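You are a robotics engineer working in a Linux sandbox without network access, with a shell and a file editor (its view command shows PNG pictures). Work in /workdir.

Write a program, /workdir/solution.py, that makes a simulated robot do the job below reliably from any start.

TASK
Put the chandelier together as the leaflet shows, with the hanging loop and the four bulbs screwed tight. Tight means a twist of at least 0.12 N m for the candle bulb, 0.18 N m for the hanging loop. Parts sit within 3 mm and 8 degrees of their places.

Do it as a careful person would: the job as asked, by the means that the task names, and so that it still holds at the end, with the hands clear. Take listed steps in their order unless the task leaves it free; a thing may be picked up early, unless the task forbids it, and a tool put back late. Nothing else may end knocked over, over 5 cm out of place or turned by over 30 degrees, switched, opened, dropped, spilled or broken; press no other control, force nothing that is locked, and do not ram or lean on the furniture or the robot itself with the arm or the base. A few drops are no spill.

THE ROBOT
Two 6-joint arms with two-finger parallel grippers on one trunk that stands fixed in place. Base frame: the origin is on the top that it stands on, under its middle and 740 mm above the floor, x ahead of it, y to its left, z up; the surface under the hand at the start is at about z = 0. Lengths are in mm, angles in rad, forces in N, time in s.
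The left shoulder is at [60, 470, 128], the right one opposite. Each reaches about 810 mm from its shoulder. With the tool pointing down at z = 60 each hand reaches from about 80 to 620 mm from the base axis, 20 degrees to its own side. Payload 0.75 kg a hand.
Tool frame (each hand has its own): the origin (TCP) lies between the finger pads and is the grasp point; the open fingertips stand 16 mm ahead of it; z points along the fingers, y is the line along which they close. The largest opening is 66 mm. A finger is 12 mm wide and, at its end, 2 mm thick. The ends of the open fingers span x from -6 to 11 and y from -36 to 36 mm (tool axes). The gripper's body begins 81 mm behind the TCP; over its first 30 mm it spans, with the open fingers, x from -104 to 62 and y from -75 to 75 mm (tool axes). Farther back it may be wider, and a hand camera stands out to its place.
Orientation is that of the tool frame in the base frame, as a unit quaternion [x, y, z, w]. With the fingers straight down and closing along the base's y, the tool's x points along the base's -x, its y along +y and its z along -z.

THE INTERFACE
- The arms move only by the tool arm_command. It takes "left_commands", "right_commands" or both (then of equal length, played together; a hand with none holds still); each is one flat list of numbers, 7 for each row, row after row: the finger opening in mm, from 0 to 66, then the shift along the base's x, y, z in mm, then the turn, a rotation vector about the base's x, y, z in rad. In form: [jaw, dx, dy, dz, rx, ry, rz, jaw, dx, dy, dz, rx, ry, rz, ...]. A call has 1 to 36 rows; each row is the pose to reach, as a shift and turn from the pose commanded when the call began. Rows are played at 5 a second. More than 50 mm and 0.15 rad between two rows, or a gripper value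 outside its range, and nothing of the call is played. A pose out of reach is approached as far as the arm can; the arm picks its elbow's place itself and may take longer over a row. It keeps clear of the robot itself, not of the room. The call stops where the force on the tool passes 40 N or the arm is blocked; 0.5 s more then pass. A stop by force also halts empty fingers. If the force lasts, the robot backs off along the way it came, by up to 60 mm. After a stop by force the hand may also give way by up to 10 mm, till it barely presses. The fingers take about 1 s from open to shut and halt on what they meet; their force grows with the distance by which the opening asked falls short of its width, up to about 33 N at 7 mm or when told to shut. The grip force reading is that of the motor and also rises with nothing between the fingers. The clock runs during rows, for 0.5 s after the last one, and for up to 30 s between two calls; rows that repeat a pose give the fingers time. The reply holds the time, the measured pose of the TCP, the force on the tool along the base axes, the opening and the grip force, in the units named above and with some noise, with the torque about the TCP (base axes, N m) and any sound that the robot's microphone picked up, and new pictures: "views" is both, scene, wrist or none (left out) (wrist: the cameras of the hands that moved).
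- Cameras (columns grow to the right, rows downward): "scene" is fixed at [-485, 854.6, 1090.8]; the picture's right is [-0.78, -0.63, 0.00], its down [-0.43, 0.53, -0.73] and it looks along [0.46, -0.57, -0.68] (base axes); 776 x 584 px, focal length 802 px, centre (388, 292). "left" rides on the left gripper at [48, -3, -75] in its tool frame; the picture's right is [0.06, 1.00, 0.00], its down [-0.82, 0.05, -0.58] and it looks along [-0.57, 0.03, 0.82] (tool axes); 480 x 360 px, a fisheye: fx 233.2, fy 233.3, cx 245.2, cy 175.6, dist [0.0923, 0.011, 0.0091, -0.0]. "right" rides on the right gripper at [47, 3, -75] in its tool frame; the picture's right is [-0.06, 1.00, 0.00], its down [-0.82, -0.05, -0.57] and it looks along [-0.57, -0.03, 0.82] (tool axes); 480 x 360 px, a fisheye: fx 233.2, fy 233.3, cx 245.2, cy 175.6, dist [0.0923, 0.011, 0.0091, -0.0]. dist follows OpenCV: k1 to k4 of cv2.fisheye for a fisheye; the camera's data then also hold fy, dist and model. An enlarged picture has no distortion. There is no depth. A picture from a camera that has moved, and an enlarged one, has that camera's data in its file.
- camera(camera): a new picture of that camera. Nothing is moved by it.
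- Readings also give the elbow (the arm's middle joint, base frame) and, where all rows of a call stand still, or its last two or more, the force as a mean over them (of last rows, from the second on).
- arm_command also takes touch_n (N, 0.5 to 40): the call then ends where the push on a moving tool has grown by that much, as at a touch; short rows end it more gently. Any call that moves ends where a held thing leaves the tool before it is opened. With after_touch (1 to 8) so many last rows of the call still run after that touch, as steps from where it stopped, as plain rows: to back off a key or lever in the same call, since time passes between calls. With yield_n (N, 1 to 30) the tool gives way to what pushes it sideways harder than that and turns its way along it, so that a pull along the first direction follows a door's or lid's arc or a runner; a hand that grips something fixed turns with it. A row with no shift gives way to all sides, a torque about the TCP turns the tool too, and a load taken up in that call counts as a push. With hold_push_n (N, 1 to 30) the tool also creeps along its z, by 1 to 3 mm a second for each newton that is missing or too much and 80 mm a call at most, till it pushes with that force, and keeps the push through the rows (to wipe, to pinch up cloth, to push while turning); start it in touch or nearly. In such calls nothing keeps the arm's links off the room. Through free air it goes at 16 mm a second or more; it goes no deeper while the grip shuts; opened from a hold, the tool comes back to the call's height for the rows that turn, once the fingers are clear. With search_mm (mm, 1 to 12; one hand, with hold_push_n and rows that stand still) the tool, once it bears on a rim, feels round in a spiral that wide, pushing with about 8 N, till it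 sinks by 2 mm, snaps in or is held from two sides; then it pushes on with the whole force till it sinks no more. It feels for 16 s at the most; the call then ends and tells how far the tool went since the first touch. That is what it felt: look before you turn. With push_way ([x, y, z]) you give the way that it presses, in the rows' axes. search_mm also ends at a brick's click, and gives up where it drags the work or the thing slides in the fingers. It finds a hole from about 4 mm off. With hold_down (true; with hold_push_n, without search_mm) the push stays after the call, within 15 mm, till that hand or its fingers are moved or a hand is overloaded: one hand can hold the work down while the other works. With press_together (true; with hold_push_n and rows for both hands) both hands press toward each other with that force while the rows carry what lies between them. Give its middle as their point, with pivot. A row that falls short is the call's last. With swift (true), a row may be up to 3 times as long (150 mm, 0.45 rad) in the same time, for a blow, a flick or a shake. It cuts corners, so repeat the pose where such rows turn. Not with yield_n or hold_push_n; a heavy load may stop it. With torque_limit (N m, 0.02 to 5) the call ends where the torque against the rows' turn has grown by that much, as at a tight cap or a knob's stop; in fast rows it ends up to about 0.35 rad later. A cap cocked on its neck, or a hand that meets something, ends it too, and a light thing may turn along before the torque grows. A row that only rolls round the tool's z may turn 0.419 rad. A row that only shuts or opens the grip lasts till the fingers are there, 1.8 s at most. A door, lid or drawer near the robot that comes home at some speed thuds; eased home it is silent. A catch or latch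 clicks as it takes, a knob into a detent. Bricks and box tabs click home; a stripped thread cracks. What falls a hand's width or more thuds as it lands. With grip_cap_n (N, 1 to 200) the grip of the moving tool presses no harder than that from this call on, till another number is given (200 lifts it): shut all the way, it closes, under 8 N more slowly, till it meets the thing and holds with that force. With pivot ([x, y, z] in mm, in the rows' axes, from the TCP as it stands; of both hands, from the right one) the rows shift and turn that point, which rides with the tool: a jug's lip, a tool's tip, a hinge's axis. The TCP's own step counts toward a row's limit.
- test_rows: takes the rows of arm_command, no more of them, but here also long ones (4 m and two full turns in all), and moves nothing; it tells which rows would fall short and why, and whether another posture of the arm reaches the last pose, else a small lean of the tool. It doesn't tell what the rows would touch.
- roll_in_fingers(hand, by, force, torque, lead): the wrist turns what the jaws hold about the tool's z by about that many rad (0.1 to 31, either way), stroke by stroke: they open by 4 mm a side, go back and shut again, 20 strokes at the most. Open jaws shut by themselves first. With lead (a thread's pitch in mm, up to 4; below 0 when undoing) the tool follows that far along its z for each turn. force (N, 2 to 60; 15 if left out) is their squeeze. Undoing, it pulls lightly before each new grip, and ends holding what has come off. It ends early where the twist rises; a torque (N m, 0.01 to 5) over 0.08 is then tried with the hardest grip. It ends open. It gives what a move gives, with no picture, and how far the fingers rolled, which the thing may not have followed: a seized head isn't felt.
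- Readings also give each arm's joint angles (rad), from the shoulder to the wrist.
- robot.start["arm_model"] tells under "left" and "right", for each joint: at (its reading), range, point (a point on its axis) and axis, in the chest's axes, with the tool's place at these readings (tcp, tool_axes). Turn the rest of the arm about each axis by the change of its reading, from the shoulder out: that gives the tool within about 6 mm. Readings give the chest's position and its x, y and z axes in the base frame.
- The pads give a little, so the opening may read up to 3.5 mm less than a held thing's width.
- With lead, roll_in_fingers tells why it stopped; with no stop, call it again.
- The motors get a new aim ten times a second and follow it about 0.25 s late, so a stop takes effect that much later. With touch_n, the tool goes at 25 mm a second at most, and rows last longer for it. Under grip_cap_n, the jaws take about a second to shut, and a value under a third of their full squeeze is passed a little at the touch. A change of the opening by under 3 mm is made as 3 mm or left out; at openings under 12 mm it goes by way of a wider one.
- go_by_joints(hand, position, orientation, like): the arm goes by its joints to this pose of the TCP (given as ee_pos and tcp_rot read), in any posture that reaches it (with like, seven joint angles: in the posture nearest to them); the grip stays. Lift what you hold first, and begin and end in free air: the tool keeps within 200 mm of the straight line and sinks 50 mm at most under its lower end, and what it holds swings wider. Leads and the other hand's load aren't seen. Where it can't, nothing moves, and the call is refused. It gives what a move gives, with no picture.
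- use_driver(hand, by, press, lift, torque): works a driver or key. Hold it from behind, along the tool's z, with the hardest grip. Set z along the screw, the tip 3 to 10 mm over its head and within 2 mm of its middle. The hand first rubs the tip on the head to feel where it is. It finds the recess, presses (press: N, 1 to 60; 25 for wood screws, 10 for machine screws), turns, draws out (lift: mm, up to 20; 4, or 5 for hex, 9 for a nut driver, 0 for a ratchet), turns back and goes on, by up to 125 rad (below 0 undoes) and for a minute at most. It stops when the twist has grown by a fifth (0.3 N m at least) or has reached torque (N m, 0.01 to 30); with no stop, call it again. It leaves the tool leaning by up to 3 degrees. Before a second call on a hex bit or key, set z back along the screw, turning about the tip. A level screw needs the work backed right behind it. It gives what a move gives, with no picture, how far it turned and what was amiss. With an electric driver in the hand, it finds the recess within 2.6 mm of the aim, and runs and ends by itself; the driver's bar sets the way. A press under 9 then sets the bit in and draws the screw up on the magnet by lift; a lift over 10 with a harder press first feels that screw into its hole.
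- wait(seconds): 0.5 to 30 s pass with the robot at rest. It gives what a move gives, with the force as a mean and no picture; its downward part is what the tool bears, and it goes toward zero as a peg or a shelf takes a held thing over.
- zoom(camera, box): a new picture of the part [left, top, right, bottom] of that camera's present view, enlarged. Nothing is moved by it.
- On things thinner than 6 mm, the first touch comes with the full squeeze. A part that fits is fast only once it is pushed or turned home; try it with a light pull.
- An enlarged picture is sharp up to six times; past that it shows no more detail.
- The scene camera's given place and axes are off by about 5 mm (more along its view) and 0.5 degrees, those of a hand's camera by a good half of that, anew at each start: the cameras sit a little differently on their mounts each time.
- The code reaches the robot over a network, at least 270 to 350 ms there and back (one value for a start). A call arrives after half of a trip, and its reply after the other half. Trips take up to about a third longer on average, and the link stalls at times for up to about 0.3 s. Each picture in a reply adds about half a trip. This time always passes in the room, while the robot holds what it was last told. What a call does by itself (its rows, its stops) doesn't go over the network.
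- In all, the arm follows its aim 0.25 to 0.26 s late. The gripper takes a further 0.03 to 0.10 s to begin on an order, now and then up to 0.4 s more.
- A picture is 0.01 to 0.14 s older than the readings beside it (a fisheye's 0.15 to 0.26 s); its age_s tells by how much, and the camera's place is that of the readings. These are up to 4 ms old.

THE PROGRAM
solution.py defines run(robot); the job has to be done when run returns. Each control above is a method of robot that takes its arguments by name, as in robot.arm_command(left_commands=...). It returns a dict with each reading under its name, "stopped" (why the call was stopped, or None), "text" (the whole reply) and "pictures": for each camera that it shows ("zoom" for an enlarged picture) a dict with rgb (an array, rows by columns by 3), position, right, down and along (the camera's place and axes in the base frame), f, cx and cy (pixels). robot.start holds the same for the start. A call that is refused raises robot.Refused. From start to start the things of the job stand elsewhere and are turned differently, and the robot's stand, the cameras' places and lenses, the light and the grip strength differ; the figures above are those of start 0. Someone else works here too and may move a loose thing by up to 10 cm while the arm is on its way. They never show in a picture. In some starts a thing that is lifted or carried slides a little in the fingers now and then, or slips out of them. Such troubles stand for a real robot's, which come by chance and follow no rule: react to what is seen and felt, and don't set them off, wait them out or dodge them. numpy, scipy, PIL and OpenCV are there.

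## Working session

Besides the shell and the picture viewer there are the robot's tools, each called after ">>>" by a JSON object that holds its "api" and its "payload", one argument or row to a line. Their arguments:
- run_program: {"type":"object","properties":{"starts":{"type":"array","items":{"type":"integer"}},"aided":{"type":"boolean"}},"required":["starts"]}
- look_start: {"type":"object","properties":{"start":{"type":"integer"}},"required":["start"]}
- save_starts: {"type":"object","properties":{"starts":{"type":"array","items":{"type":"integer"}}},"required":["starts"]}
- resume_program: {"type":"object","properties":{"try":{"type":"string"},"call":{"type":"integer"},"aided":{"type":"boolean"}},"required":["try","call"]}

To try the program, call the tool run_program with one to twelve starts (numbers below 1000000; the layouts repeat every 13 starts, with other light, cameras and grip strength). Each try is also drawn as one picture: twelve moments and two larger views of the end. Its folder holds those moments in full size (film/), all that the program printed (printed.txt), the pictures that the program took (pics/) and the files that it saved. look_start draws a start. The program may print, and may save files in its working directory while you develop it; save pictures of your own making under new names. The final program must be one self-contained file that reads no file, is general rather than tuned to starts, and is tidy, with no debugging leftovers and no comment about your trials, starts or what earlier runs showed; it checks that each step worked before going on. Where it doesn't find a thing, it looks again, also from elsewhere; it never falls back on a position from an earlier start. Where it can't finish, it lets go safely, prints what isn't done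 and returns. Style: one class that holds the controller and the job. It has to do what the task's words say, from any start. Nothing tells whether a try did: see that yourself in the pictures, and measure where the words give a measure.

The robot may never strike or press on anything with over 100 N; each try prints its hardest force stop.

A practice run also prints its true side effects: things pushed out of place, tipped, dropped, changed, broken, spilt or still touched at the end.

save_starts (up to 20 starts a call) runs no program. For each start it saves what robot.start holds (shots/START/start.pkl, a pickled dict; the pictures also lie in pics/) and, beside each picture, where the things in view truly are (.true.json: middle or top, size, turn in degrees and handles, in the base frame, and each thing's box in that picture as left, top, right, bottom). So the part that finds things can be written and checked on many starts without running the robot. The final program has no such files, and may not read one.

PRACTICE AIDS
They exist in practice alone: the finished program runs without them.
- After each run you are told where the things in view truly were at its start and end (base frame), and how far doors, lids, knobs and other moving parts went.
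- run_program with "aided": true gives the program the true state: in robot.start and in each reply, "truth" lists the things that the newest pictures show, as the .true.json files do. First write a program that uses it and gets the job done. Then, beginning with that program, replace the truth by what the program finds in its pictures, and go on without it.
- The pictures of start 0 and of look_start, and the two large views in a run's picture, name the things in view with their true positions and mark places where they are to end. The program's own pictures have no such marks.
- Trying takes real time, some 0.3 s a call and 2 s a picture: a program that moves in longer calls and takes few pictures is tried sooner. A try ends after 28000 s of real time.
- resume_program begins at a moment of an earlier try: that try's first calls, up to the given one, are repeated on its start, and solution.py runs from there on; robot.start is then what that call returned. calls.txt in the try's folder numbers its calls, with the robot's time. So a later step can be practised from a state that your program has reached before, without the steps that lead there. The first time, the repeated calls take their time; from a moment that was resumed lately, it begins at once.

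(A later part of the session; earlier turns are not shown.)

```bash
cd /workdir && for s in 173 178; do echo == $s; n=$(grep -n "FAULT drop\|FAULT topple" runs/038_start$s/dev.txt | tail -1 | cut -d: -f1); sed -n "$n,\$p" runs/038_start$s/dev.txt | grep "pick\|examined\|look False\|no plan\|let go\|lay down\|lose\|SETBACK" | cut -c1-170 | head -28; done; echo == 176; grep "examined\|lose\|no plan" runs/038_start176/dev.txt | cut -c1-150 | head -12; ls runs/038_start176/st | tr '\n' ' '
```

```text
== 173
[1064]   lose bulb [ 267.4 -236.9   70. ] tilt 0.01
[1064] SETBACK in complete : dropped
[1091]   examined (array([ 339.9, -221.4,   17.3]), 'tilt 1.59 hd -169') up 0.00 lying 52 54 55 52 45
[1092]  pick bulb right [ 272.8 -170. ] lean 0.0 hd 110 cost 0.42
[1101]  picked held [0.4 0.  3.6] lean 0.00 w 32.9 f 19.8
[1117]   let go at [ 0.6 -0.2 -0.6] 
[1166]  pick bulb right [ 392.  -211.8] lean 0.65 hd 11 cost 26.4
[1169]    look False bulb at [ 123.9 -147.    17.1] tilt [-56.1 -11.7]  frame [185.9  26.9] -0.4 F [1.8, 2.4, -0.5]
[1169]   lose bulb [ 396.4 -210.1   16.1] tilt 1.60
[1169] SETBACK in complete : the bulb is not where it was expected
[1206]   examined (array([ 342.5, -221.4,   17.4]), 'tilt 1.59 hd -169') up 0.00 lying 52 47 41 24 42
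[1207]  pick bulb right [ 392.4 -211.8] lean 0.65 hd 11 cost 26.18
[1210]    look False bulb at [ 124.9 -145.1   17.7] tilt [-55.9 -12.6]  frame [187.2  28.1] -1.0 F [1.9, 1.4, -1.0]
[1210]   lose bulb [ 396.3 -209.3   16.8] tilt 1.60
[1210] SETBACK in complete : the bulb is not where it was expected
[1247]   examined (array([ 343.2, -221.6,   17.1]), 'tilt 1.58 hd -169') up 0.00 lying 37 47 37 26 35
[1248]  pick bulb right [ 393. -212.] lean 0.65 hd 11 cost 26.12
[1251]    look False bulb at [ 125.4 -144.9   17.4] tilt [-55.9 -12.7]  frame [187.   28.2] -1.0 F [-0.6, 0.1, -0.6]
[1251]   lose bulb [ 396.6 -208.9   16.4] tilt 1.60
[1251] SETBACK in complete : the bulb is not where it was expected
[1288]   examined (array([ 337.2, -223.1,   17.7]), 'tilt 1.64 hd -168') up 0.00 lying 51 55 51 35 44
[1289]  pick bulb right [ 386.8 -212.9] lean 0.65 hd 12 cost 26.61
[1301]  picked held [1.3 0.  4.2] lean -0.97 w 31.2 f 19.3
[1333]    look False bulb at [  2.    0.1 128.3] tilt [-5.9  3.3] held [4.9 0.1 6. ] lean -1.18 w 31.0 f 19.5 frame [186.7  27.3] -1.0 F [2.5, 3.6, -0.8]
[1333] SETBACK in complete : the bulb or its seat is not where it was expected
[1341]  lay down bulb held -1.18
[1346]   lose bulb [  66.3 -152.5   24.8] tilt 1.68
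[1358]   examined (array([  95. , -181. ,   17.4]), 'tilt 1.68 hd 140') up 0.01 lying 94 94 94 49 94
== 178
[689]  pick bulb right [ 276.6 -363.4] lean 0 hd 80 cost 0.48
[701]  picked held [1.  0.  4.5] lean 0.00 w 32.9 f 19.0
[709]   lose bulb [ 248.5 -394.1   11. ] tilt 1.10
[710] SETBACK in complete : toppled
[738]   examined (array([ 265.1, -434.6,   15.8]), 'tilt 1.76 hd 98') up 0.00 lying 44 44 47 36 11
[739]  pick bulb right [ 275.6 -297.4] lean 0.6 hd 110 cost 1.57
[752]  picked held [1.2 0.  4.4] lean 0.61 w 33.1 f 19.0
[777]   let go at [ 1.1 -0.   1. ] 
[792]    look False bulb at [  0.1  -0.1 106.9] tilt [-0.1  0.1]  frame [187.8  30.2] 0.8 F [-3.0, 4.3, -2.4]
[833]  pick bulb right [ 275.2 -231.2] lean 0.5 hd 90 cost 0.97
[843]  picked held [-0.3  0.   4. ] lean 0.50 w 33.1 f 19.1
[863]   let go at [1.4 0.2 0.1] 
[916]  pick bulb right [ 274.5 -165.1] lean 0.0 hd 50 cost 0.36
[927]  picked held [0.5 0.  4.2] lean -0.00 w 32.8 f 19.1
[941]   let go at [ 0.2  0.7 -0.1] 
[989]  pick bulb right [ 272.9 -483.7] lean 0.75 hd 279 cost 27.32
[993]    look False bulb at [  24.5 -422.8   25. ] tilt [-12.   55.2]  frame [187.3  30.6] -3.1 F [1.7, 1.4, -0.8]
[993]   lose bulb [ 272.5 -486.1   24.1] tilt 1.74
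[993] SETBACK in complete : the bulb is not where it was expected
[1032]   examined (array([ 266.3, -444.8,   16. ]), 'tilt 1.69 hd -74') up 0.00 lying 46 46 91 44 91
[1033]  pick bulb right [ 252.  -396.5] lean 0.95 hd 106 cost 25.03
[1044]  picked held [-0.8  0.   2.8] lean -0.74 w 32.6 f 19.3
[1063]   let go at [ 0.6 -0.5 -0.6] 
== 176
[53]   lose vase [  78.9 -174.5   58.8] tilt 0.00
[80]   examined (array([  78.9, -175.5,   34.1]), 'tilt 0.00 hd 106') up 0.80 lying 0 10 0 38 0
[676]   lose sleeve [ 181.8 -364.2   58.8] tilt 0.01
[703]   examined (array([ 219.1, -330.5,   11.9]), 'tilt 1.56 hd 41') up 0.00 lying 91 89 77 57 71
[703]   no plan [('sleeve', [200.0, -347.0], True)] seat
[703]   no plan [('sleeve', [200.0, -347.0], True)] table
[703]   no plan [('sleeve', [200.0, -347.0], True)] table
[703]   no plan [('sleeve', [200.0, -347.0], True)] table
[703]   no plan [('sleeve', [200.0, -347.0], True)] table
[703]   no plan [('sleeve', [200.0, -347.0], True)] table
[703]   no plan [('sleeve', [200.0, -347.0], True)] table
[703]   no plan [('sleeve', [200.0, -347.0], True)] table
0.pkl 1.pkl 10.pkl 11.pkl 12.pkl 13.pkl 14.pkl 2.pkl 3.pkl 4.pkl 5.pkl 6.pkl 7.pkl 8.pkl 9.pkl screw2.pkl setback53.pkl setback676.pkl setback703.pkl setback719.pkl setback734.pkl setback749.pkl setback764.pkl setback779.pkl setback794.pkl setback809.pkl setback824.pkl 
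```

```bash
cd /workdir && ls && cat build.sh && wc -l core.py solution.py
```

```text
__pycache__
build.sh
calls.py
core.py
dev_plain.py
devfull.py
devlog.py
devrun.py
devx.py
dv.py
e1.py
fit.py
jq.py
mont.py
old
ov.py
pics
plot.py
pr.sh
rd.py
replay.py
runs
shots
show.sh
solution.py
src
start0
stats.py
sub.py
tmp
viz.py
#!/bin/bash
cd /workdir; cat src/p[0-9]_*.py > core.py
  1893 core.py
  1705 solution.py
  3598 total
```

```bash
cd /workdir && sed -n 1,480p core.py
```

```text
"""Puts the chandelier together with two arms and their hand cameras.

Every picture is matched against models of the parts. One Kalman filter turns the matches into the
places of the parts, their places in the fingers, and the errors of the joints and camera mounts.
Poses are 4 x 4 matrices in the base frame; lengths are in mm and angles in rad.
"""
from itertools import islice
from types import SimpleNamespace as Record

import cv2
import numpy as np
from scipy.linalg import block_diag
from scipy.ndimage import maximum_filter1d
from scipy.spatial.transform import Rotation

UP = np.array([0.0, 0.0, 1.0])


# ---------------------------------------------------------------- Poses

def turn(vector):
    return Rotation.from_rotvec(vector).as_matrix()


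def turn_vector(matrix):
    return Rotation.from_matrix(matrix).as_rotvec()


def squared(axes):
    """The nearest true rotation to axes that were given with few digits."""
    return Rotation.from_matrix(axes).as_matrix()


def unit(vectors):
    return vectors / np.linalg.norm(vectors, axis=-1, keepdims=True)


def pose(position=(0, 0, 0), axes=np.eye(3)):
    matrix = np.eye(4)
    matrix[:3, :3], matrix[:3, 3] = axes, position
    return matrix


def inverse(matrix):
    return pose(-matrix[:3, 3] @ matrix[:3, :3], matrix[:3, :3].T)


def apply(matrix, points):
    return np.asarray(points) @ matrix[:3, :3].T + matrix[:3, 3]


def raised(matrix, height):
    return pose(height * UP) @ matrix


def drawn_back(tool, height):
    """The tool drawn back along its fingers till it has risen by this height, or less if it lies nearly level."""
    return tool @ pose(height / min(tool[2, 2], -0.45) * UP)


def nudged(matrix, twist):
    """The pose shifted by twist[:3] and turned about its own origin by twist[3:]."""
    return pose(matrix[:3, 3] + twist[:3], turn(twist[3:]) @ matrix[:3, :3])


def difference(a, b):
    """The twist that takes pose b to pose a."""
    return np.r_[a[:3, 3] - b[:3, 3], turn_vector(a[:3, :3] @ b[:3, :3].T)]


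def line(start, goal, step, swing=0.1):
    """Evenly spaced poses from start to goal, the start left out."""
    twist = difference(goal, start)
    count = int(max(np.linalg.norm(twist[:3]) / step, np.linalg.norm(twist[3:]) / swing)) + 1
    return [nudged(start, twist * (k + 1) / count) for k in range(count)]


def carry(lever):
    """Maps the twist of a point to that of another point on the same body, 'lever' away."""
    matrix = np.eye(6)
    matrix[:3, 3:] = np.cross(np.eye(3), lever).T
    return matrix


def hand_axes(heading, lean):
    """Tool axes with the camera facing 'heading' and the fingers leaning that way from straight down."""
    return turn(heading * UP) @ turn([0, -lean, 0]) @ np.diag([-1.0, 1.0, -1.0])


def alignment(heading, other):
    """From 1 for two headings along one line down to a quarter for those that cross well."""
    return max(np.cos(heading - other) ** 2, 0.25)


def forward(arm, joints):
    """The tool's pose at these joint angles, its Jacobian and a point on each joint's axis."""
    link, axes, points = np.eye(4), [], []
    for point, axis, rotation in zip(arm.points, arm.axes, turn(arm.axes * (joints - arm.at)[:, None])):
        axes.append(link[:3, :3] @ axis)
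        points.append(apply(link, point))
        link = link @ pose(point - rotation @ point, rotation)
    tool, axes, points = link @ arm.home, np.array(axes), np.array(points)
    return tool, np.vstack([np.cross(axes, tool[:3, 3] - points).T, axes.T]), points


def solve(arm, tool, joints):
    """The joint angles for this pose of the tool, in the posture nearest to the given ones."""
    weights = np.array([1, 1, 1, 200, 200, 200])
    for _ in range(40):
        reached, jacobian, _ = forward(arm, joints)
        miss, jacobian = weights * difference(tool, reached), weights[:, None] * jacobian
        if np.linalg.norm(miss) < 0.01:
            break
        step = np.linalg.solve(jacobian.T @ jacobian + 4 * np.eye(6), jacobian.T @ miss)
        joints = joints + step * min(1, 0.4 / np.abs(step).max())
    return joints


# ---------------------------------------------------------------- Shapes

def turned(material, section, place=np.eye(4)):
    """A piece that is round about its z. The section is a loop of (radius, height, sharp edge)."""
    section = np.array(section, float)
    corners, sharp = section[:, :2], section[:, 2] > 0
    sides = np.roll(corners, -1, axis=0) - corners
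    normals = unit(sides[:, ::-1] * [1, -1])
    before = np.roll(normals, 1, axis=0)
    outward = (before + normals) / (1 + (before * normals).sum(1, keepdims=True))
    middle = (corners[:, 1].min() + corners[:, 1].max()) / 2
    around = np.arange(8) * np.pi / 4
    rims = [(corners[:, 0].max() * np.cos(a), corners[:, 0].max() * np.sin(a), z)
            for a in around for z in (corners[:, 1].min(), corners[:, 1].max())]
    return Record(material=material, place=place, rims=np.array(rims), corners=corners, sharp=sharp, sides=sides,
                  normals=normals, core=corners - 0.15 * outward * np.where(corners[:, :1] > 0, 1, [0, 1]),
                  middle=middle * UP, size=np.linalg.norm(corners - [0, middle], axis=1).max())


def hides(piece, points, eye):
    """Which of the points the piece hides from the eye, all in the piece's own axes."""
    way = eye - points
    (r, z), (dr, dz) = piece.core.T, (np.roll(piece.core, -1, axis=0) - piece.core).T
    dz = np.where(np.abs(dz) < 1e-3, 1e-3, dz)
    rise = np.where(np.abs(way[:, 2:]) < 1e-2, 1e-2, way[:, 2:])
    slant = way[:, :2] / rise
    level = points[:, None, :2] + slant[:, None] * (z - points[:, 2:])[..., None]
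    drift = slant[:, None] * dz[:, None]
    a = (drift ** 2).sum(-1) - dr ** 2 + 1e-12
    b = (level * drift).sum(-1) - r * dr
    square = b ** 2 - a * ((level ** 2).sum(-1) - r ** 2)
    hidden = np.zeros(len(points), bool)
    for sign in (-1, 1):
        share = (sign * np.sqrt(np.maximum(square, 0)) - b) / a
        ahead = (z + share * dz - points[:, 2:]) / rise
        hidden |= ((square > 0) & (share >= 0) & (share <= 1) & (ahead > 0) & (ahead < 1)).any(1)
    return hidden


def outline(piece, eye, spacing):
    """The edges that the eye sees, in the piece's own axes: points, their outward normals square
    to the line of sight, and whether the background lies beyond them."""
    distance, heading = np.hypot(eye[0], eye[1]), np.arctan2(eye[1], eye[0])
    lean = distance * piece.normals[:, 0]
    offset = (piece.normals * (piece.corners - [0, eye[2]])).sum(1)
    rows = []
    for i, (r, z) in enumerate(piece.corners):
        if r > 0:
            count = int(np.clip(2 * np.pi * r / spacing, 12, 120))
            angle = (np.arange(count) + 0.5) * 2 * np.pi / count
            faces = [lean[k] * np.cos(angle) > offset[k] for k in (i - 1, i)]
            convex = piece.sides[i - 1] @ piece.normals[i] > 0
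            angle = angle[(faces[0] != faces[1]) & convex | faces[0] & faces[1] & piece.sharp[i]]
            rim = [r, z, *(piece.normals[i - 1] + piece.normals[i]), 0, 1, 0]
            rows += [[a, *rim] for a in angle]
        if lean[i] > abs(offset[i]):
            count = int(np.linalg.norm(piece.sides[i]) / spacing + 0.5)
            angle, flank = np.arccos(offset[i] / lean[i]), [*piece.normals[i], piece.sides[i, 0], 0, piece.sides[i, 1]]
            rows += [[a, *(piece.corners[i] + (k + 0.5) / count * piece.sides[i]), *flank]
                     for k in range(count) for a in (-angle, angle)]
    angle, r, z, out_r, out_z, way_r, way_around, way_z = np.reshape(rows, (-1, 8)).T[..., None]
    radial = np.hstack([np.cos(angle + heading), np.sin(angle + heading), 0 * angle])
    points = r * radial + z * UP
    normals = unit(np.cross(points - eye, way_r * radial + way_around * np.cross(UP, radial) + way_z * UP))
    normals *= np.where((normals * (out_r * radial + out_z * UP)).sum(1, keepdims=True) < 0, -1, 1)
    seen = ~hides(piece, points, eye)
    points, normals = points[seen], normals[seen]
    return points, normals, ~hides(piece, eye + 3 * (points + 0.6 * normals - eye), eye)


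ROD, POSTS = pose(), [pose((88.39 * x, 88.39 * y, 0)) for x, y in ((1, 1), (-1, 1), (-1, -1), (1, -1))]
SHOULDER, POST_TOP, ROD_TOP = 42.0, 113.0, 150.7
HUB = turned("brass", [(0, 0, 0), (27, 0, 0), (33.3, 10, 1), (33.3, 25.5, 1), (19, 36, 0), (20, 36, 1),
                       (20, SHOULDER, 1), (0, SHOULDER, 0)])
POST = [(0, SHOULDER, 0), (9.5, SHOULDER, 1), (9.5, POST_TOP - 1, 0), (8.5, POST_TOP, 0), (7.2, POST_TOP, 0),
        (6.2, POST_TOP - 1, 1), (6.2, POST_TOP - 15, 0), (0, POST_TOP - 15, 0)]
FLANGE = [(0, SHOULDER - 3, 0), (16, SHOULDER - 3, 1), (16, SHOULDER, 1), (0, SHOULDER, 0)]
RING = [(16 + 3.45 * np.cos(a), 3.45 * np.sin(a), 0) for a in np.arange(12) * np.pi / 6]
PIECES = {
    "frame": [HUB, *[turned("black", POST, place) for place in POSTS],
              *[turned("brass", FLANGE, place) for place in POSTS],
              turned(None, [(0, SHOULDER, 0), (5, SHOULDER, 0), (5, 138, 0), (0, 138, 0)]),
              turned("brass", [(0, 138, 0), (5, 138, 1), (5, ROD_TOP - 1.5, 1), (3.9, ROD_TOP, 1), (0, ROD_TOP, 0)])],
    "vase": [turned("teal", [(5.5, 0, 0), (18, 0, 0), (24.3, 8, 0), (27.2, 16, 0), (27.1, 26, 0), (24.4, 38, 0),
                             (18.7, 52, 0), (13, 68, 1), (6.5, 68, 1), (5.5, 67, 1)])],
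    "bead": [turned("brown", [(5.5, 0, 0), (11, 0, 0), (15.9, 5, 0), (17.3, 11, 0), (17.3, 17, 0), (15.9, 23, 0),
                              (11, 28, 1), (6.6, 28, 1), (5.5, 26.9, 1)])],
    "loop": [turned("brass", [(0, 0, 0), (13.4, 0, 1), (13.4, 15, 1), (8, 20, 1), (0, 20, 0)]),
             turned("brass", RING, pose((0, 0, 36), turn([np.pi / 2, 0, 0])))],
    "dish": [turned("brass", [(10.2, 0, 0), (21.5, 0, 1), (29, 7.5, 1), (29, 17, 1), (27.8, 17, 0), (27.8, 8.5, 1),
                              (21, 2.3, 1), (10.2, 2.3, 0)])],
    "collar": [turned("black", [(10.1, 0, 0), (15, 0, 0), (16.2, 2.3, 0), (16.2, 13.7, 0), (15, 16, 1), (11, 16, 1),
                                (10.1, 15.1, 1)])],
    "sleeve": [turned("cream", [(10.6, 0, 0), (13, 0, 1), (13, 50, 1), (10.6, 50, 1)])],
    "bulb": [turned("white", [(0, 13.5, 0), (8.8, 13.5, 1), (10.6, 21.4, 0), (14.9, 31.4, 0), (16.8, 36.4, 0),
                              (17.5, 43.4, 0), (16.3, 59.4, 0), (10.8, 73.4, 0), (4.6, 86.3, 0), (2.5, 88, 0),
                              (0, 88, 0)]),
             turned("white", [(0, 0, 0), (3, 0, 0), (5.65, 2.5, 0), (5.65, 13.5, 0), (0, 13.5, 0)])],
}
COUNTS = {"bulb": 4, "vase": 1, "dish": 4, "loop": 1, "bead": 1, "collar": 4, "sleeve": 4}
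IN_RACK, RACK_TOP = 6.0, 20.0

# How each kind is held: its width, the height on it that is gripped, where that lies in the tool's axes,
# the force, and how far above its seat it is let go. The collar's keeps the fingertips out of the dish.
GRIPS = {
    "vase": Record(width=54.4, height=23, point=(2, 0, 10), force=25, drop=1),
    "bead": Record(width=34.6, height=14, point=(2, 0, 7), force=25, drop=1),
    "loop": Record(width=26.8, height=10, point=(0.5, 0, 10.5), force=30, drop=-1),
    "dish": Record(width=58.0, height=12, point=(2, 0, 7.5), force=22, drop=1),
    "collar": Record(width=32.4, height=10, point=(2, 0, 9.5), force=25, drop=10),
    "sleeve": Record(width=26.0, height=34, point=(2, 0, 4), force=15, drop=1),
    "bulb": Record(width=35.0, height=45, point=(0.5, 0, 4), force=22, drop=-1),
    "post": Record(width=19.0, height=90, point=(2, 0, 4), force=20, drop=0),
}

# The threads: the height of the part when it is screwed home, the pitch, and in N m the rise of the twist
# that ends a stroke and the twist that the part is then given, well over the 0.18 and 0.12 asked for.
THREADS = {"loop": Record(home=138.2, pitch=1.5, stop=0.25, twist=0.34),
           "bulb": Record(home=99.0, pitch=2.54, stop=0.17, twist=0.22)}

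# The leaflet's steps: the kind of part, the rod or post, the height where it enters, the height where it rests.
STEPS = ([(kind, ROD, ROD_TOP, rest) for kind, rest in (("vase", 42), ("bead", 110), ("loop", 145.7))]
         + [(kind, post, POST_TOP, rest)
            for kind, rest in (("dish", 42.3), ("collar", 45), ("sleeve", 61), ("bulb", 106.3)) for post in POSTS])

# How each kind lies when it has fallen over, and the tilt from which it still falls back onto its foot.
FALLEN = {"vase": Record(tilt=1.9, safe=0.35), "bead": Record(tilt=np.pi / 2, safe=0.4),
          "loop": Record(tilt=1.8, safe=0.45), "dish": Record(tilt=np.pi, safe=1.5),
          "collar": Record(tilt=np.pi / 2, safe=0.6), "sleeve": Record(tilt=np.pi / 2, safe=0.25),
          "bulb": Record(tilt=1.68, safe=0)}
LEAFLET = Record(width=420.0, length=297.0, slope=np.radians(50))

# A cone around a finger, from its tip backward, for when the other hand's camera sees it.
FINGER_CONE = turned(None, [(0, 0, 0), (6, 0, 0), (26, 76, 0), (0, 76, 0)])

# The outline of a finger as its camera sees it, in the tool's axes, with y counted from its face.
FINGER = np.array([(12.8, 18, -14), (7.2, 3.2, 16), (7.2, 0, 16), (-2.25, 0, 16), (-21.1, 5.4, -34)])


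def underside(kind, place):
    """The height of the lowest point of a part at this pose."""
    rows = [(place @ piece.place)[2] for piece in PIECES[kind]]
    return min(z + (piece.corners @ [-np.hypot(x, y), up]).min() for piece, (x, y, up, z) in zip(PIECES[kind], rows))


def resting(kind, fallen=False, heading=0.0):
    """The pose of a loose part that stands or lies with its middle above the origin."""
    place = pose(axes=turn(heading * UP) @ turn([FALLEN[kind].tilt * fallen, 0, 0])) @ pose(-PIECES[kind][0].middle)
    return raised(place, IN_RACK * (kind == "bulb" and not fallen) - underside(kind, place))


def finger_outline(side, opening):
    return (FINGER + [0, opening / 2, 0]) * [1, side, 1]


def behind_fingers(points, eye, opening):
    """Which of the points a finger hides from the eye, all in the tool's axes."""
    rays, hidden = unit(points - eye), np.zeros(len(points), bool)
    for side in (-1, 1):
        corners = finger_outline(side, opening) - eye
        borders = side * unit(np.cross(corners[[1, 3, 4]], corners[[0, 2, 3]]))
        hidden |= (rays @ borders.T > -0.012).all(1) & (side * points[:, 1] > opening / 2 - 3)
    return hidden


# ---------------------------------------------------------------- Pictures

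CELL = 2.0
TABLE = np.mgrid[-90:520:CELL, -600:600:CELL, 0:1][..., 0].transpose(1, 2, 0)


def above(value, limit, width):
    """A soft threshold that goes from 0 to 1 within 'width' on either side of the limit."""
    return np.clip(0.5 + (value - limit) / (2 * width), 0, 1)


def lens(data):
    """The lens of a picture, with the camera's pose as the robot reads it."""
    axes = squared(np.column_stack([data["right"], data["down"], data["along"]]))
    return Record(pose=pose(data["position"], axes), size=np.array(data["rgb"].shape[1::-1]),
                  focal=np.array([data["f"], data.get("fy", data["f"])], float),
                  centre=np.array([data["cx"], data["cy"]]) - 0.5,
                  bend=np.r_[data["dist"][::-1], 1] if data.get("model") == "fisheye" else None)


def project(picture, points):
    local = (np.asarray(points, float) - picture.pose[:3, 3]) @ picture.pose[:3, :3]
    if picture.bend is None:
        return local[..., :2] / np.maximum(local[..., 2:], 1e-3) * picture.focal + picture.centre
    off = np.maximum(np.linalg.norm(local[..., :2], axis=-1, keepdims=True), 1e-9)
    angle = np.arctan2(off, local[..., 2:])
    bent = angle * np.polyval(picture.bend, np.minimum(angle, 1.4) ** 2)
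    return local[..., :2] / off * bent * picture.focal + picture.centre


def ground(picture, pixels, height=0.0):
    """Where the rays of these pixels meet a level plane."""
    flat = (np.asarray(pixels, float) - picture.centre) / picture.focal
    if picture.bend is not None:
        bent = angle = np.maximum(np.linalg.norm(flat, axis=-1, keepdims=True), 1e-9)
        for _ in range(8):
            angle = bent / np.polyval(picture.bend, angle ** 2)
        flat = flat / bent * np.tan(angle)
    rays = np.concatenate([flat, np.ones_like(flat[..., :1])], -1) @ picture.pose[:3, :3].T
    return picture.pose[:3, 3] + rays * (height - picture.pose[2, 3]) / np.minimum(rays[..., 2:], -1e-3)


def inside(picture, pixels, margin=4):
    return ((pixels >= margin) & (pixels <= picture.size - 1 - margin)).all(-1)


def sample(image, pixels):
    flat = np.asarray(pixels, np.float32).reshape(-1, 2)
    block = np.resize(flat, (len(flat) // 1024 + 1, 1024, 2))
    values = cv2.remap(image, block, None, cv2.INTER_LINEAR, borderMode=cv2.BORDER_REPLICATE)
    values = values.reshape(-1, *image.shape[2:])[:len(flat)].astype(np.float32)
    return values.reshape(*pixels.shape[:-1], *image.shape[2:])


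def sort_colours(picture, rgb, wood):
    """Gives the picture a map of each material, from 0 to 255. Colours are taken relative to the
    table's wood, which is looked for near the colour it had before; that colour is returned."""
    rgb = np.asarray(rgb, np.float32)
    picture.tones = np.sqrt(cv2.GaussianBlur(rgb, (0, 0), 0.7) + 8) * 16
    logs = np.log(cv2.GaussianBlur(rgb, (0, 0), 0.9) + 12)
    colour = np.dstack([logs[..., 0] - logs[..., 1], logs[..., 1] - logs[..., 2], logs[..., 1]])
    grid = np.mgrid[2:picture.size[0]:6, 2:picture.size[1]:6].reshape(2, -1).T
    x, y, _ = ground(picture, grid).T
    samples = colour[grid[:, 1], grid[:, 0]][(x > -60) & (x < 480) & (np.abs(y) < 560)]
    wood, widths = (np.array([0.19, 0.33, 5.0]), (0.12, 0.07, 0.04)) if wood is None else (wood, (0.06, 0.04))
    for width in widths:
        alike = (np.abs(samples - wood) < [width, 2 * width, 0.7]).all(1)
        if alike.sum() > 200:
            wood = np.median(samples[alike], axis=0)
    red, yellow, light = np.moveaxis(colour - wood.astype(np.float32), -1, 0)
    pure_red, pure_yellow = red + 0.11 * light, yellow + 0.35 * light
    lit, pale = above(light, -1.15, 0.2), above(-pure_red, 0.04, 0.02) * above(red, -0.24, 0.04)
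    materials = {
        "black": above(-light, 0.95, 0.3) * above(-yellow, -0.8, 0.2),
        "brass": above(pure_yellow, 0.3, 0.18) * lit * above(0.06 * yellow - red, -0.17, 0.04),
        "cream": pale * lit * above(pure_yellow, -0.15, 0.05),
        "white": pale * above(light, -0.5, 0.2) * above(-pure_yellow, 0.09, 0.04),
        "teal": above(-red, 0.17, 0.08) * above(yellow - 0.3 * red, -0.36, 0.06) * above(-light, -0.05, 0.15),
        "brown": (above(pure_red - 0.04 * yellow, 0.07, 0.03) * above(light, -1.45, 0.2)
                  * above(-pure_yellow, -0.65, 0.2)),
    }
    picture.materials = {name: np.uint8(255 * share + 0.5) for name, share in materials.items()}
    return wood


def edge_points(picture, material, points, normals, outer):
    """Edge points with their pixels, their normals in the picture, and their 'gain': how many
    pixels each moves along that normal for a millimetre along each base axis."""
    pixels = project(picture, points)
    slopes = np.stack([project(picture, points + 0.05 * axis) - pixels for axis in np.eye(3)], 1) / 0.05
    across = np.linalg.solve(slopes.transpose(0, 2, 1) @ slopes + 1e-9 * np.eye(2),
                             slopes.transpose(0, 2, 1) @ normals[..., None])[..., 0]
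    scale = 1 / np.maximum(np.linalg.norm(across, axis=1, keepdims=True), 1e-9)
    return Record(material=material, points=points, pixels=pixels, normals=across * scale,
                  gains=normals * scale, outer=outer)


def piece_edges(picture, piece, place, hidden=None, spacing=2.5):
    """The edges of a piece at this place. Those for which hidden(points) holds are left out."""
    eye = apply(inverse(place), picture.pose[:3, 3])
    spacing *= np.linalg.norm(eye - piece.middle) / picture.focal[0]
    points, normals, outer = outline(piece, eye, spacing)
    points, normals = apply(place, points), normals @ place[:3, :3].T
    seen = np.ones(len(points), bool) if hidden is None else inside(picture, project(picture, points)) & ~hidden(points)
    return edge_points(picture, piece.material, points[seen], normals[seen], outer[seen])


def finger_edges(picture, tool, side, opening):
    corners, points, normals = apply(tool, finger_outline(side, opening)), [], []
    for start, count in ((0, 14), (2, 6), (3, 14)):
        way = corners[start + 1] - corners[start]
        points.append(corners[start] + (np.arange(count)[:, None] + 0.8) / (count + 0.6) * way)
        normals.append(side * unit(np.cross(points[-1] - picture.pose[:3, 3], way)))
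    points, normals = np.vstack(points), np.vstack(normals)
    seen = inside(picture, project(picture, points))
    return edge_points(picture, "black", points[seen], normals[seen], np.ones(seen.sum(), bool))


def across_edges(image, edges, reach):
    """The image along each edge's normal, pixel by pixel, smoothed along the edge."""
    line = edges.pixels[:, None] + np.arange(-reach, reach + 1)[:, None] * edges.normals[:, None]
    aside = edges.normals[:, None, ::-1] * [1.2, -1.2]
    return sum(sample(image, line + k * aside) for k in (-1, 0, 1)) / 3


def measure(picture, edges, reach):
    """Looks for the edges up to 'reach' pixels from where they are expected. Gives the share of the
    outline that was found, and the normal equations for a twist about the edges' middle."""
    span, rows = int(reach * 1.42) + 4, np.arange(len(edges.pixels))
    tones = across_edges(picture.tones, edges, span + 1)
    slope = np.linalg.norm(tones[:, 2:] - tones[:, :-2], axis=-1) / 2
    material = across_edges(picture.materials[edges.material], edges, span + 3) / 255
    within, beyond = np.maximum(material[:, 1:-5], material[:, 2:-4]), (material[:, 5:-1] + material[:, 6:]) / 2
    deeper = maximum_filter1d(material, 7, axis=1, origin=3)[:, 2:-4]
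    likeness = np.where(edges.outer[:, None], np.clip(np.maximum(within, 0.6 * deeper) - beyond, 0, 1),
                        0.6 * np.maximum(within, beyond))
    evidence = slope / (slope + 4) * (0.2 + 0.8 * likeness)

    steps = np.arange(-reach, reach + 0.1, 0.5 if reach < 4 else 1)
    shifts = np.stack(np.meshgrid(steps, steps), -1).reshape(-1, 2)
    part, whole = np.modf(shifts @ edges.normals.T + span)
    scores = (evidence[rows, whole.astype(int)] * (1 - part) + evidence[rows, whole.astype(int) + 1] * part).mean(1)
    shift = shifts[np.argmax(scores * (1 - 0.15 * (shifts ** 2).sum(1) / reach ** 2))]

    before, here, after = slope[:, :-2], slope[:, 1:-1], slope[:, 2:]
    offsets = np.arange(1 - span, span) + np.clip((after - before) / np.maximum(4 * here - 2 * (before + after), 1e-6),
                                                  -0.5, 0.5)
    merit = np.where((here > before) & (here >= after), evidence[:, 1:-1], 0)
    merit = merit * np.exp(-0.35 * (offsets - (edges.normals @ shift)[:, None]) ** 2)
    offsets, merit = offsets[rows, merit.argmax(1)], merit.max(1)
    trust = np.clip((merit - 0.08) / 0.4, 0, 1) * np.where(edges.outer, 1, 0.4)
    for _ in range(3):
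        weights = trust / (1 + ((offsets - edges.normals @ shift) / 0.7) ** 2)
        weighted = edges.normals.T * weights
        shift = np.linalg.solve(weighted @ edges.normals + 0.1 * np.eye(2), weighted @ offsets + 0.1 * shift)
    found = (np.abs(offsets - edges.normals @ shift) < 1.2) & (merit > 0.25)

    # All edges of a piece share errors: of its model, and of how far its colour bleeds outward.
    middle = edges.points.mean(0)
    pixel = np.linalg.norm(middle - picture.pose[:3, 3]) / picture.focal[0]
    shared = np.diag(np.r_[[0.05 + 0.12 * pixel] * 3, [0.012] * 3, 0.25 + 0.08 / pixel] ** 2)
    design = np.column_stack([edges.gains, np.cross(edges.points - middle, edges.gains), edges.outer])
    weighted = design.T * weights / 0.5 ** 2
    discount = np.linalg.inv(np.eye(7) + weighted @ design @ shared)
    return Record(share=np.average(found, weights=1 + edges.outer), middle=middle, shift=shift,
                  matrix=(discount @ weighted @ design)[:6, :6], vector=(discount @ weighted @ offsets)[:6])


def share_found(fits):
    """The share of a body's outline that these fits of its pieces found close to where it was expected."""
    counts = np.array([fit.edges.outer.sum() for fit in fits])
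    return counts @ [fit.share * (np.abs(fit.shift).max() < 2.5) for fit in fits] / max(counts.sum(), 1)


def overall(shares):
    """One share for several pictures. The best of them counts most."""
    return (np.mean(shares, axis=0) + np.max(shares, axis=0)) / 2


def presence(picture, piece, stance, tile=60):
    """For each pixel, how well colour and edges fit the piece with its middle there, standing in
    this stance. It is NaN where the picture cannot tell."""
    across, down = (cv2.Sobel(picture.tones, cv2.CV_32F, *order, scale=1 / 8) for order in ((1, 0), (0, 1)))
    slopes = (across + 1j * down) ** 2
    slopes = slopes.sum(2) / (np.abs(slopes).sum(2) + 25)
    layers = picture.materials[piece.material] / np.float32(255), slopes.real, slopes.imag
    middle, scores = apply(stance, piece.middle), np.full(picture.size[::-1], np.nan, np.float32)
    for left, top in np.mgrid[:picture.size[0]:tile, :picture.size[1]:tile].reshape(2, -1).T:
        pixel = np.array([left, top]) + tile // 2
        spot = ground(picture, pixel, middle[2])
        distance = np.linalg.norm(spot - picture.pose[:3, 3])
        if not 2.5 * piece.size < distance < 2.5 * picture.focal[0]:
            continue
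        half = int(1.5 * piece.size * picture.focal[0] / distance) + 10
        first, last = np.maximum([top - half, left - half], 0), np.array([top, left]) + tile + half
        window = np.s_[first[0]:last[0], first[1]:last[1]]
        scores[top:top + tile, left:left + tile] = 0
```

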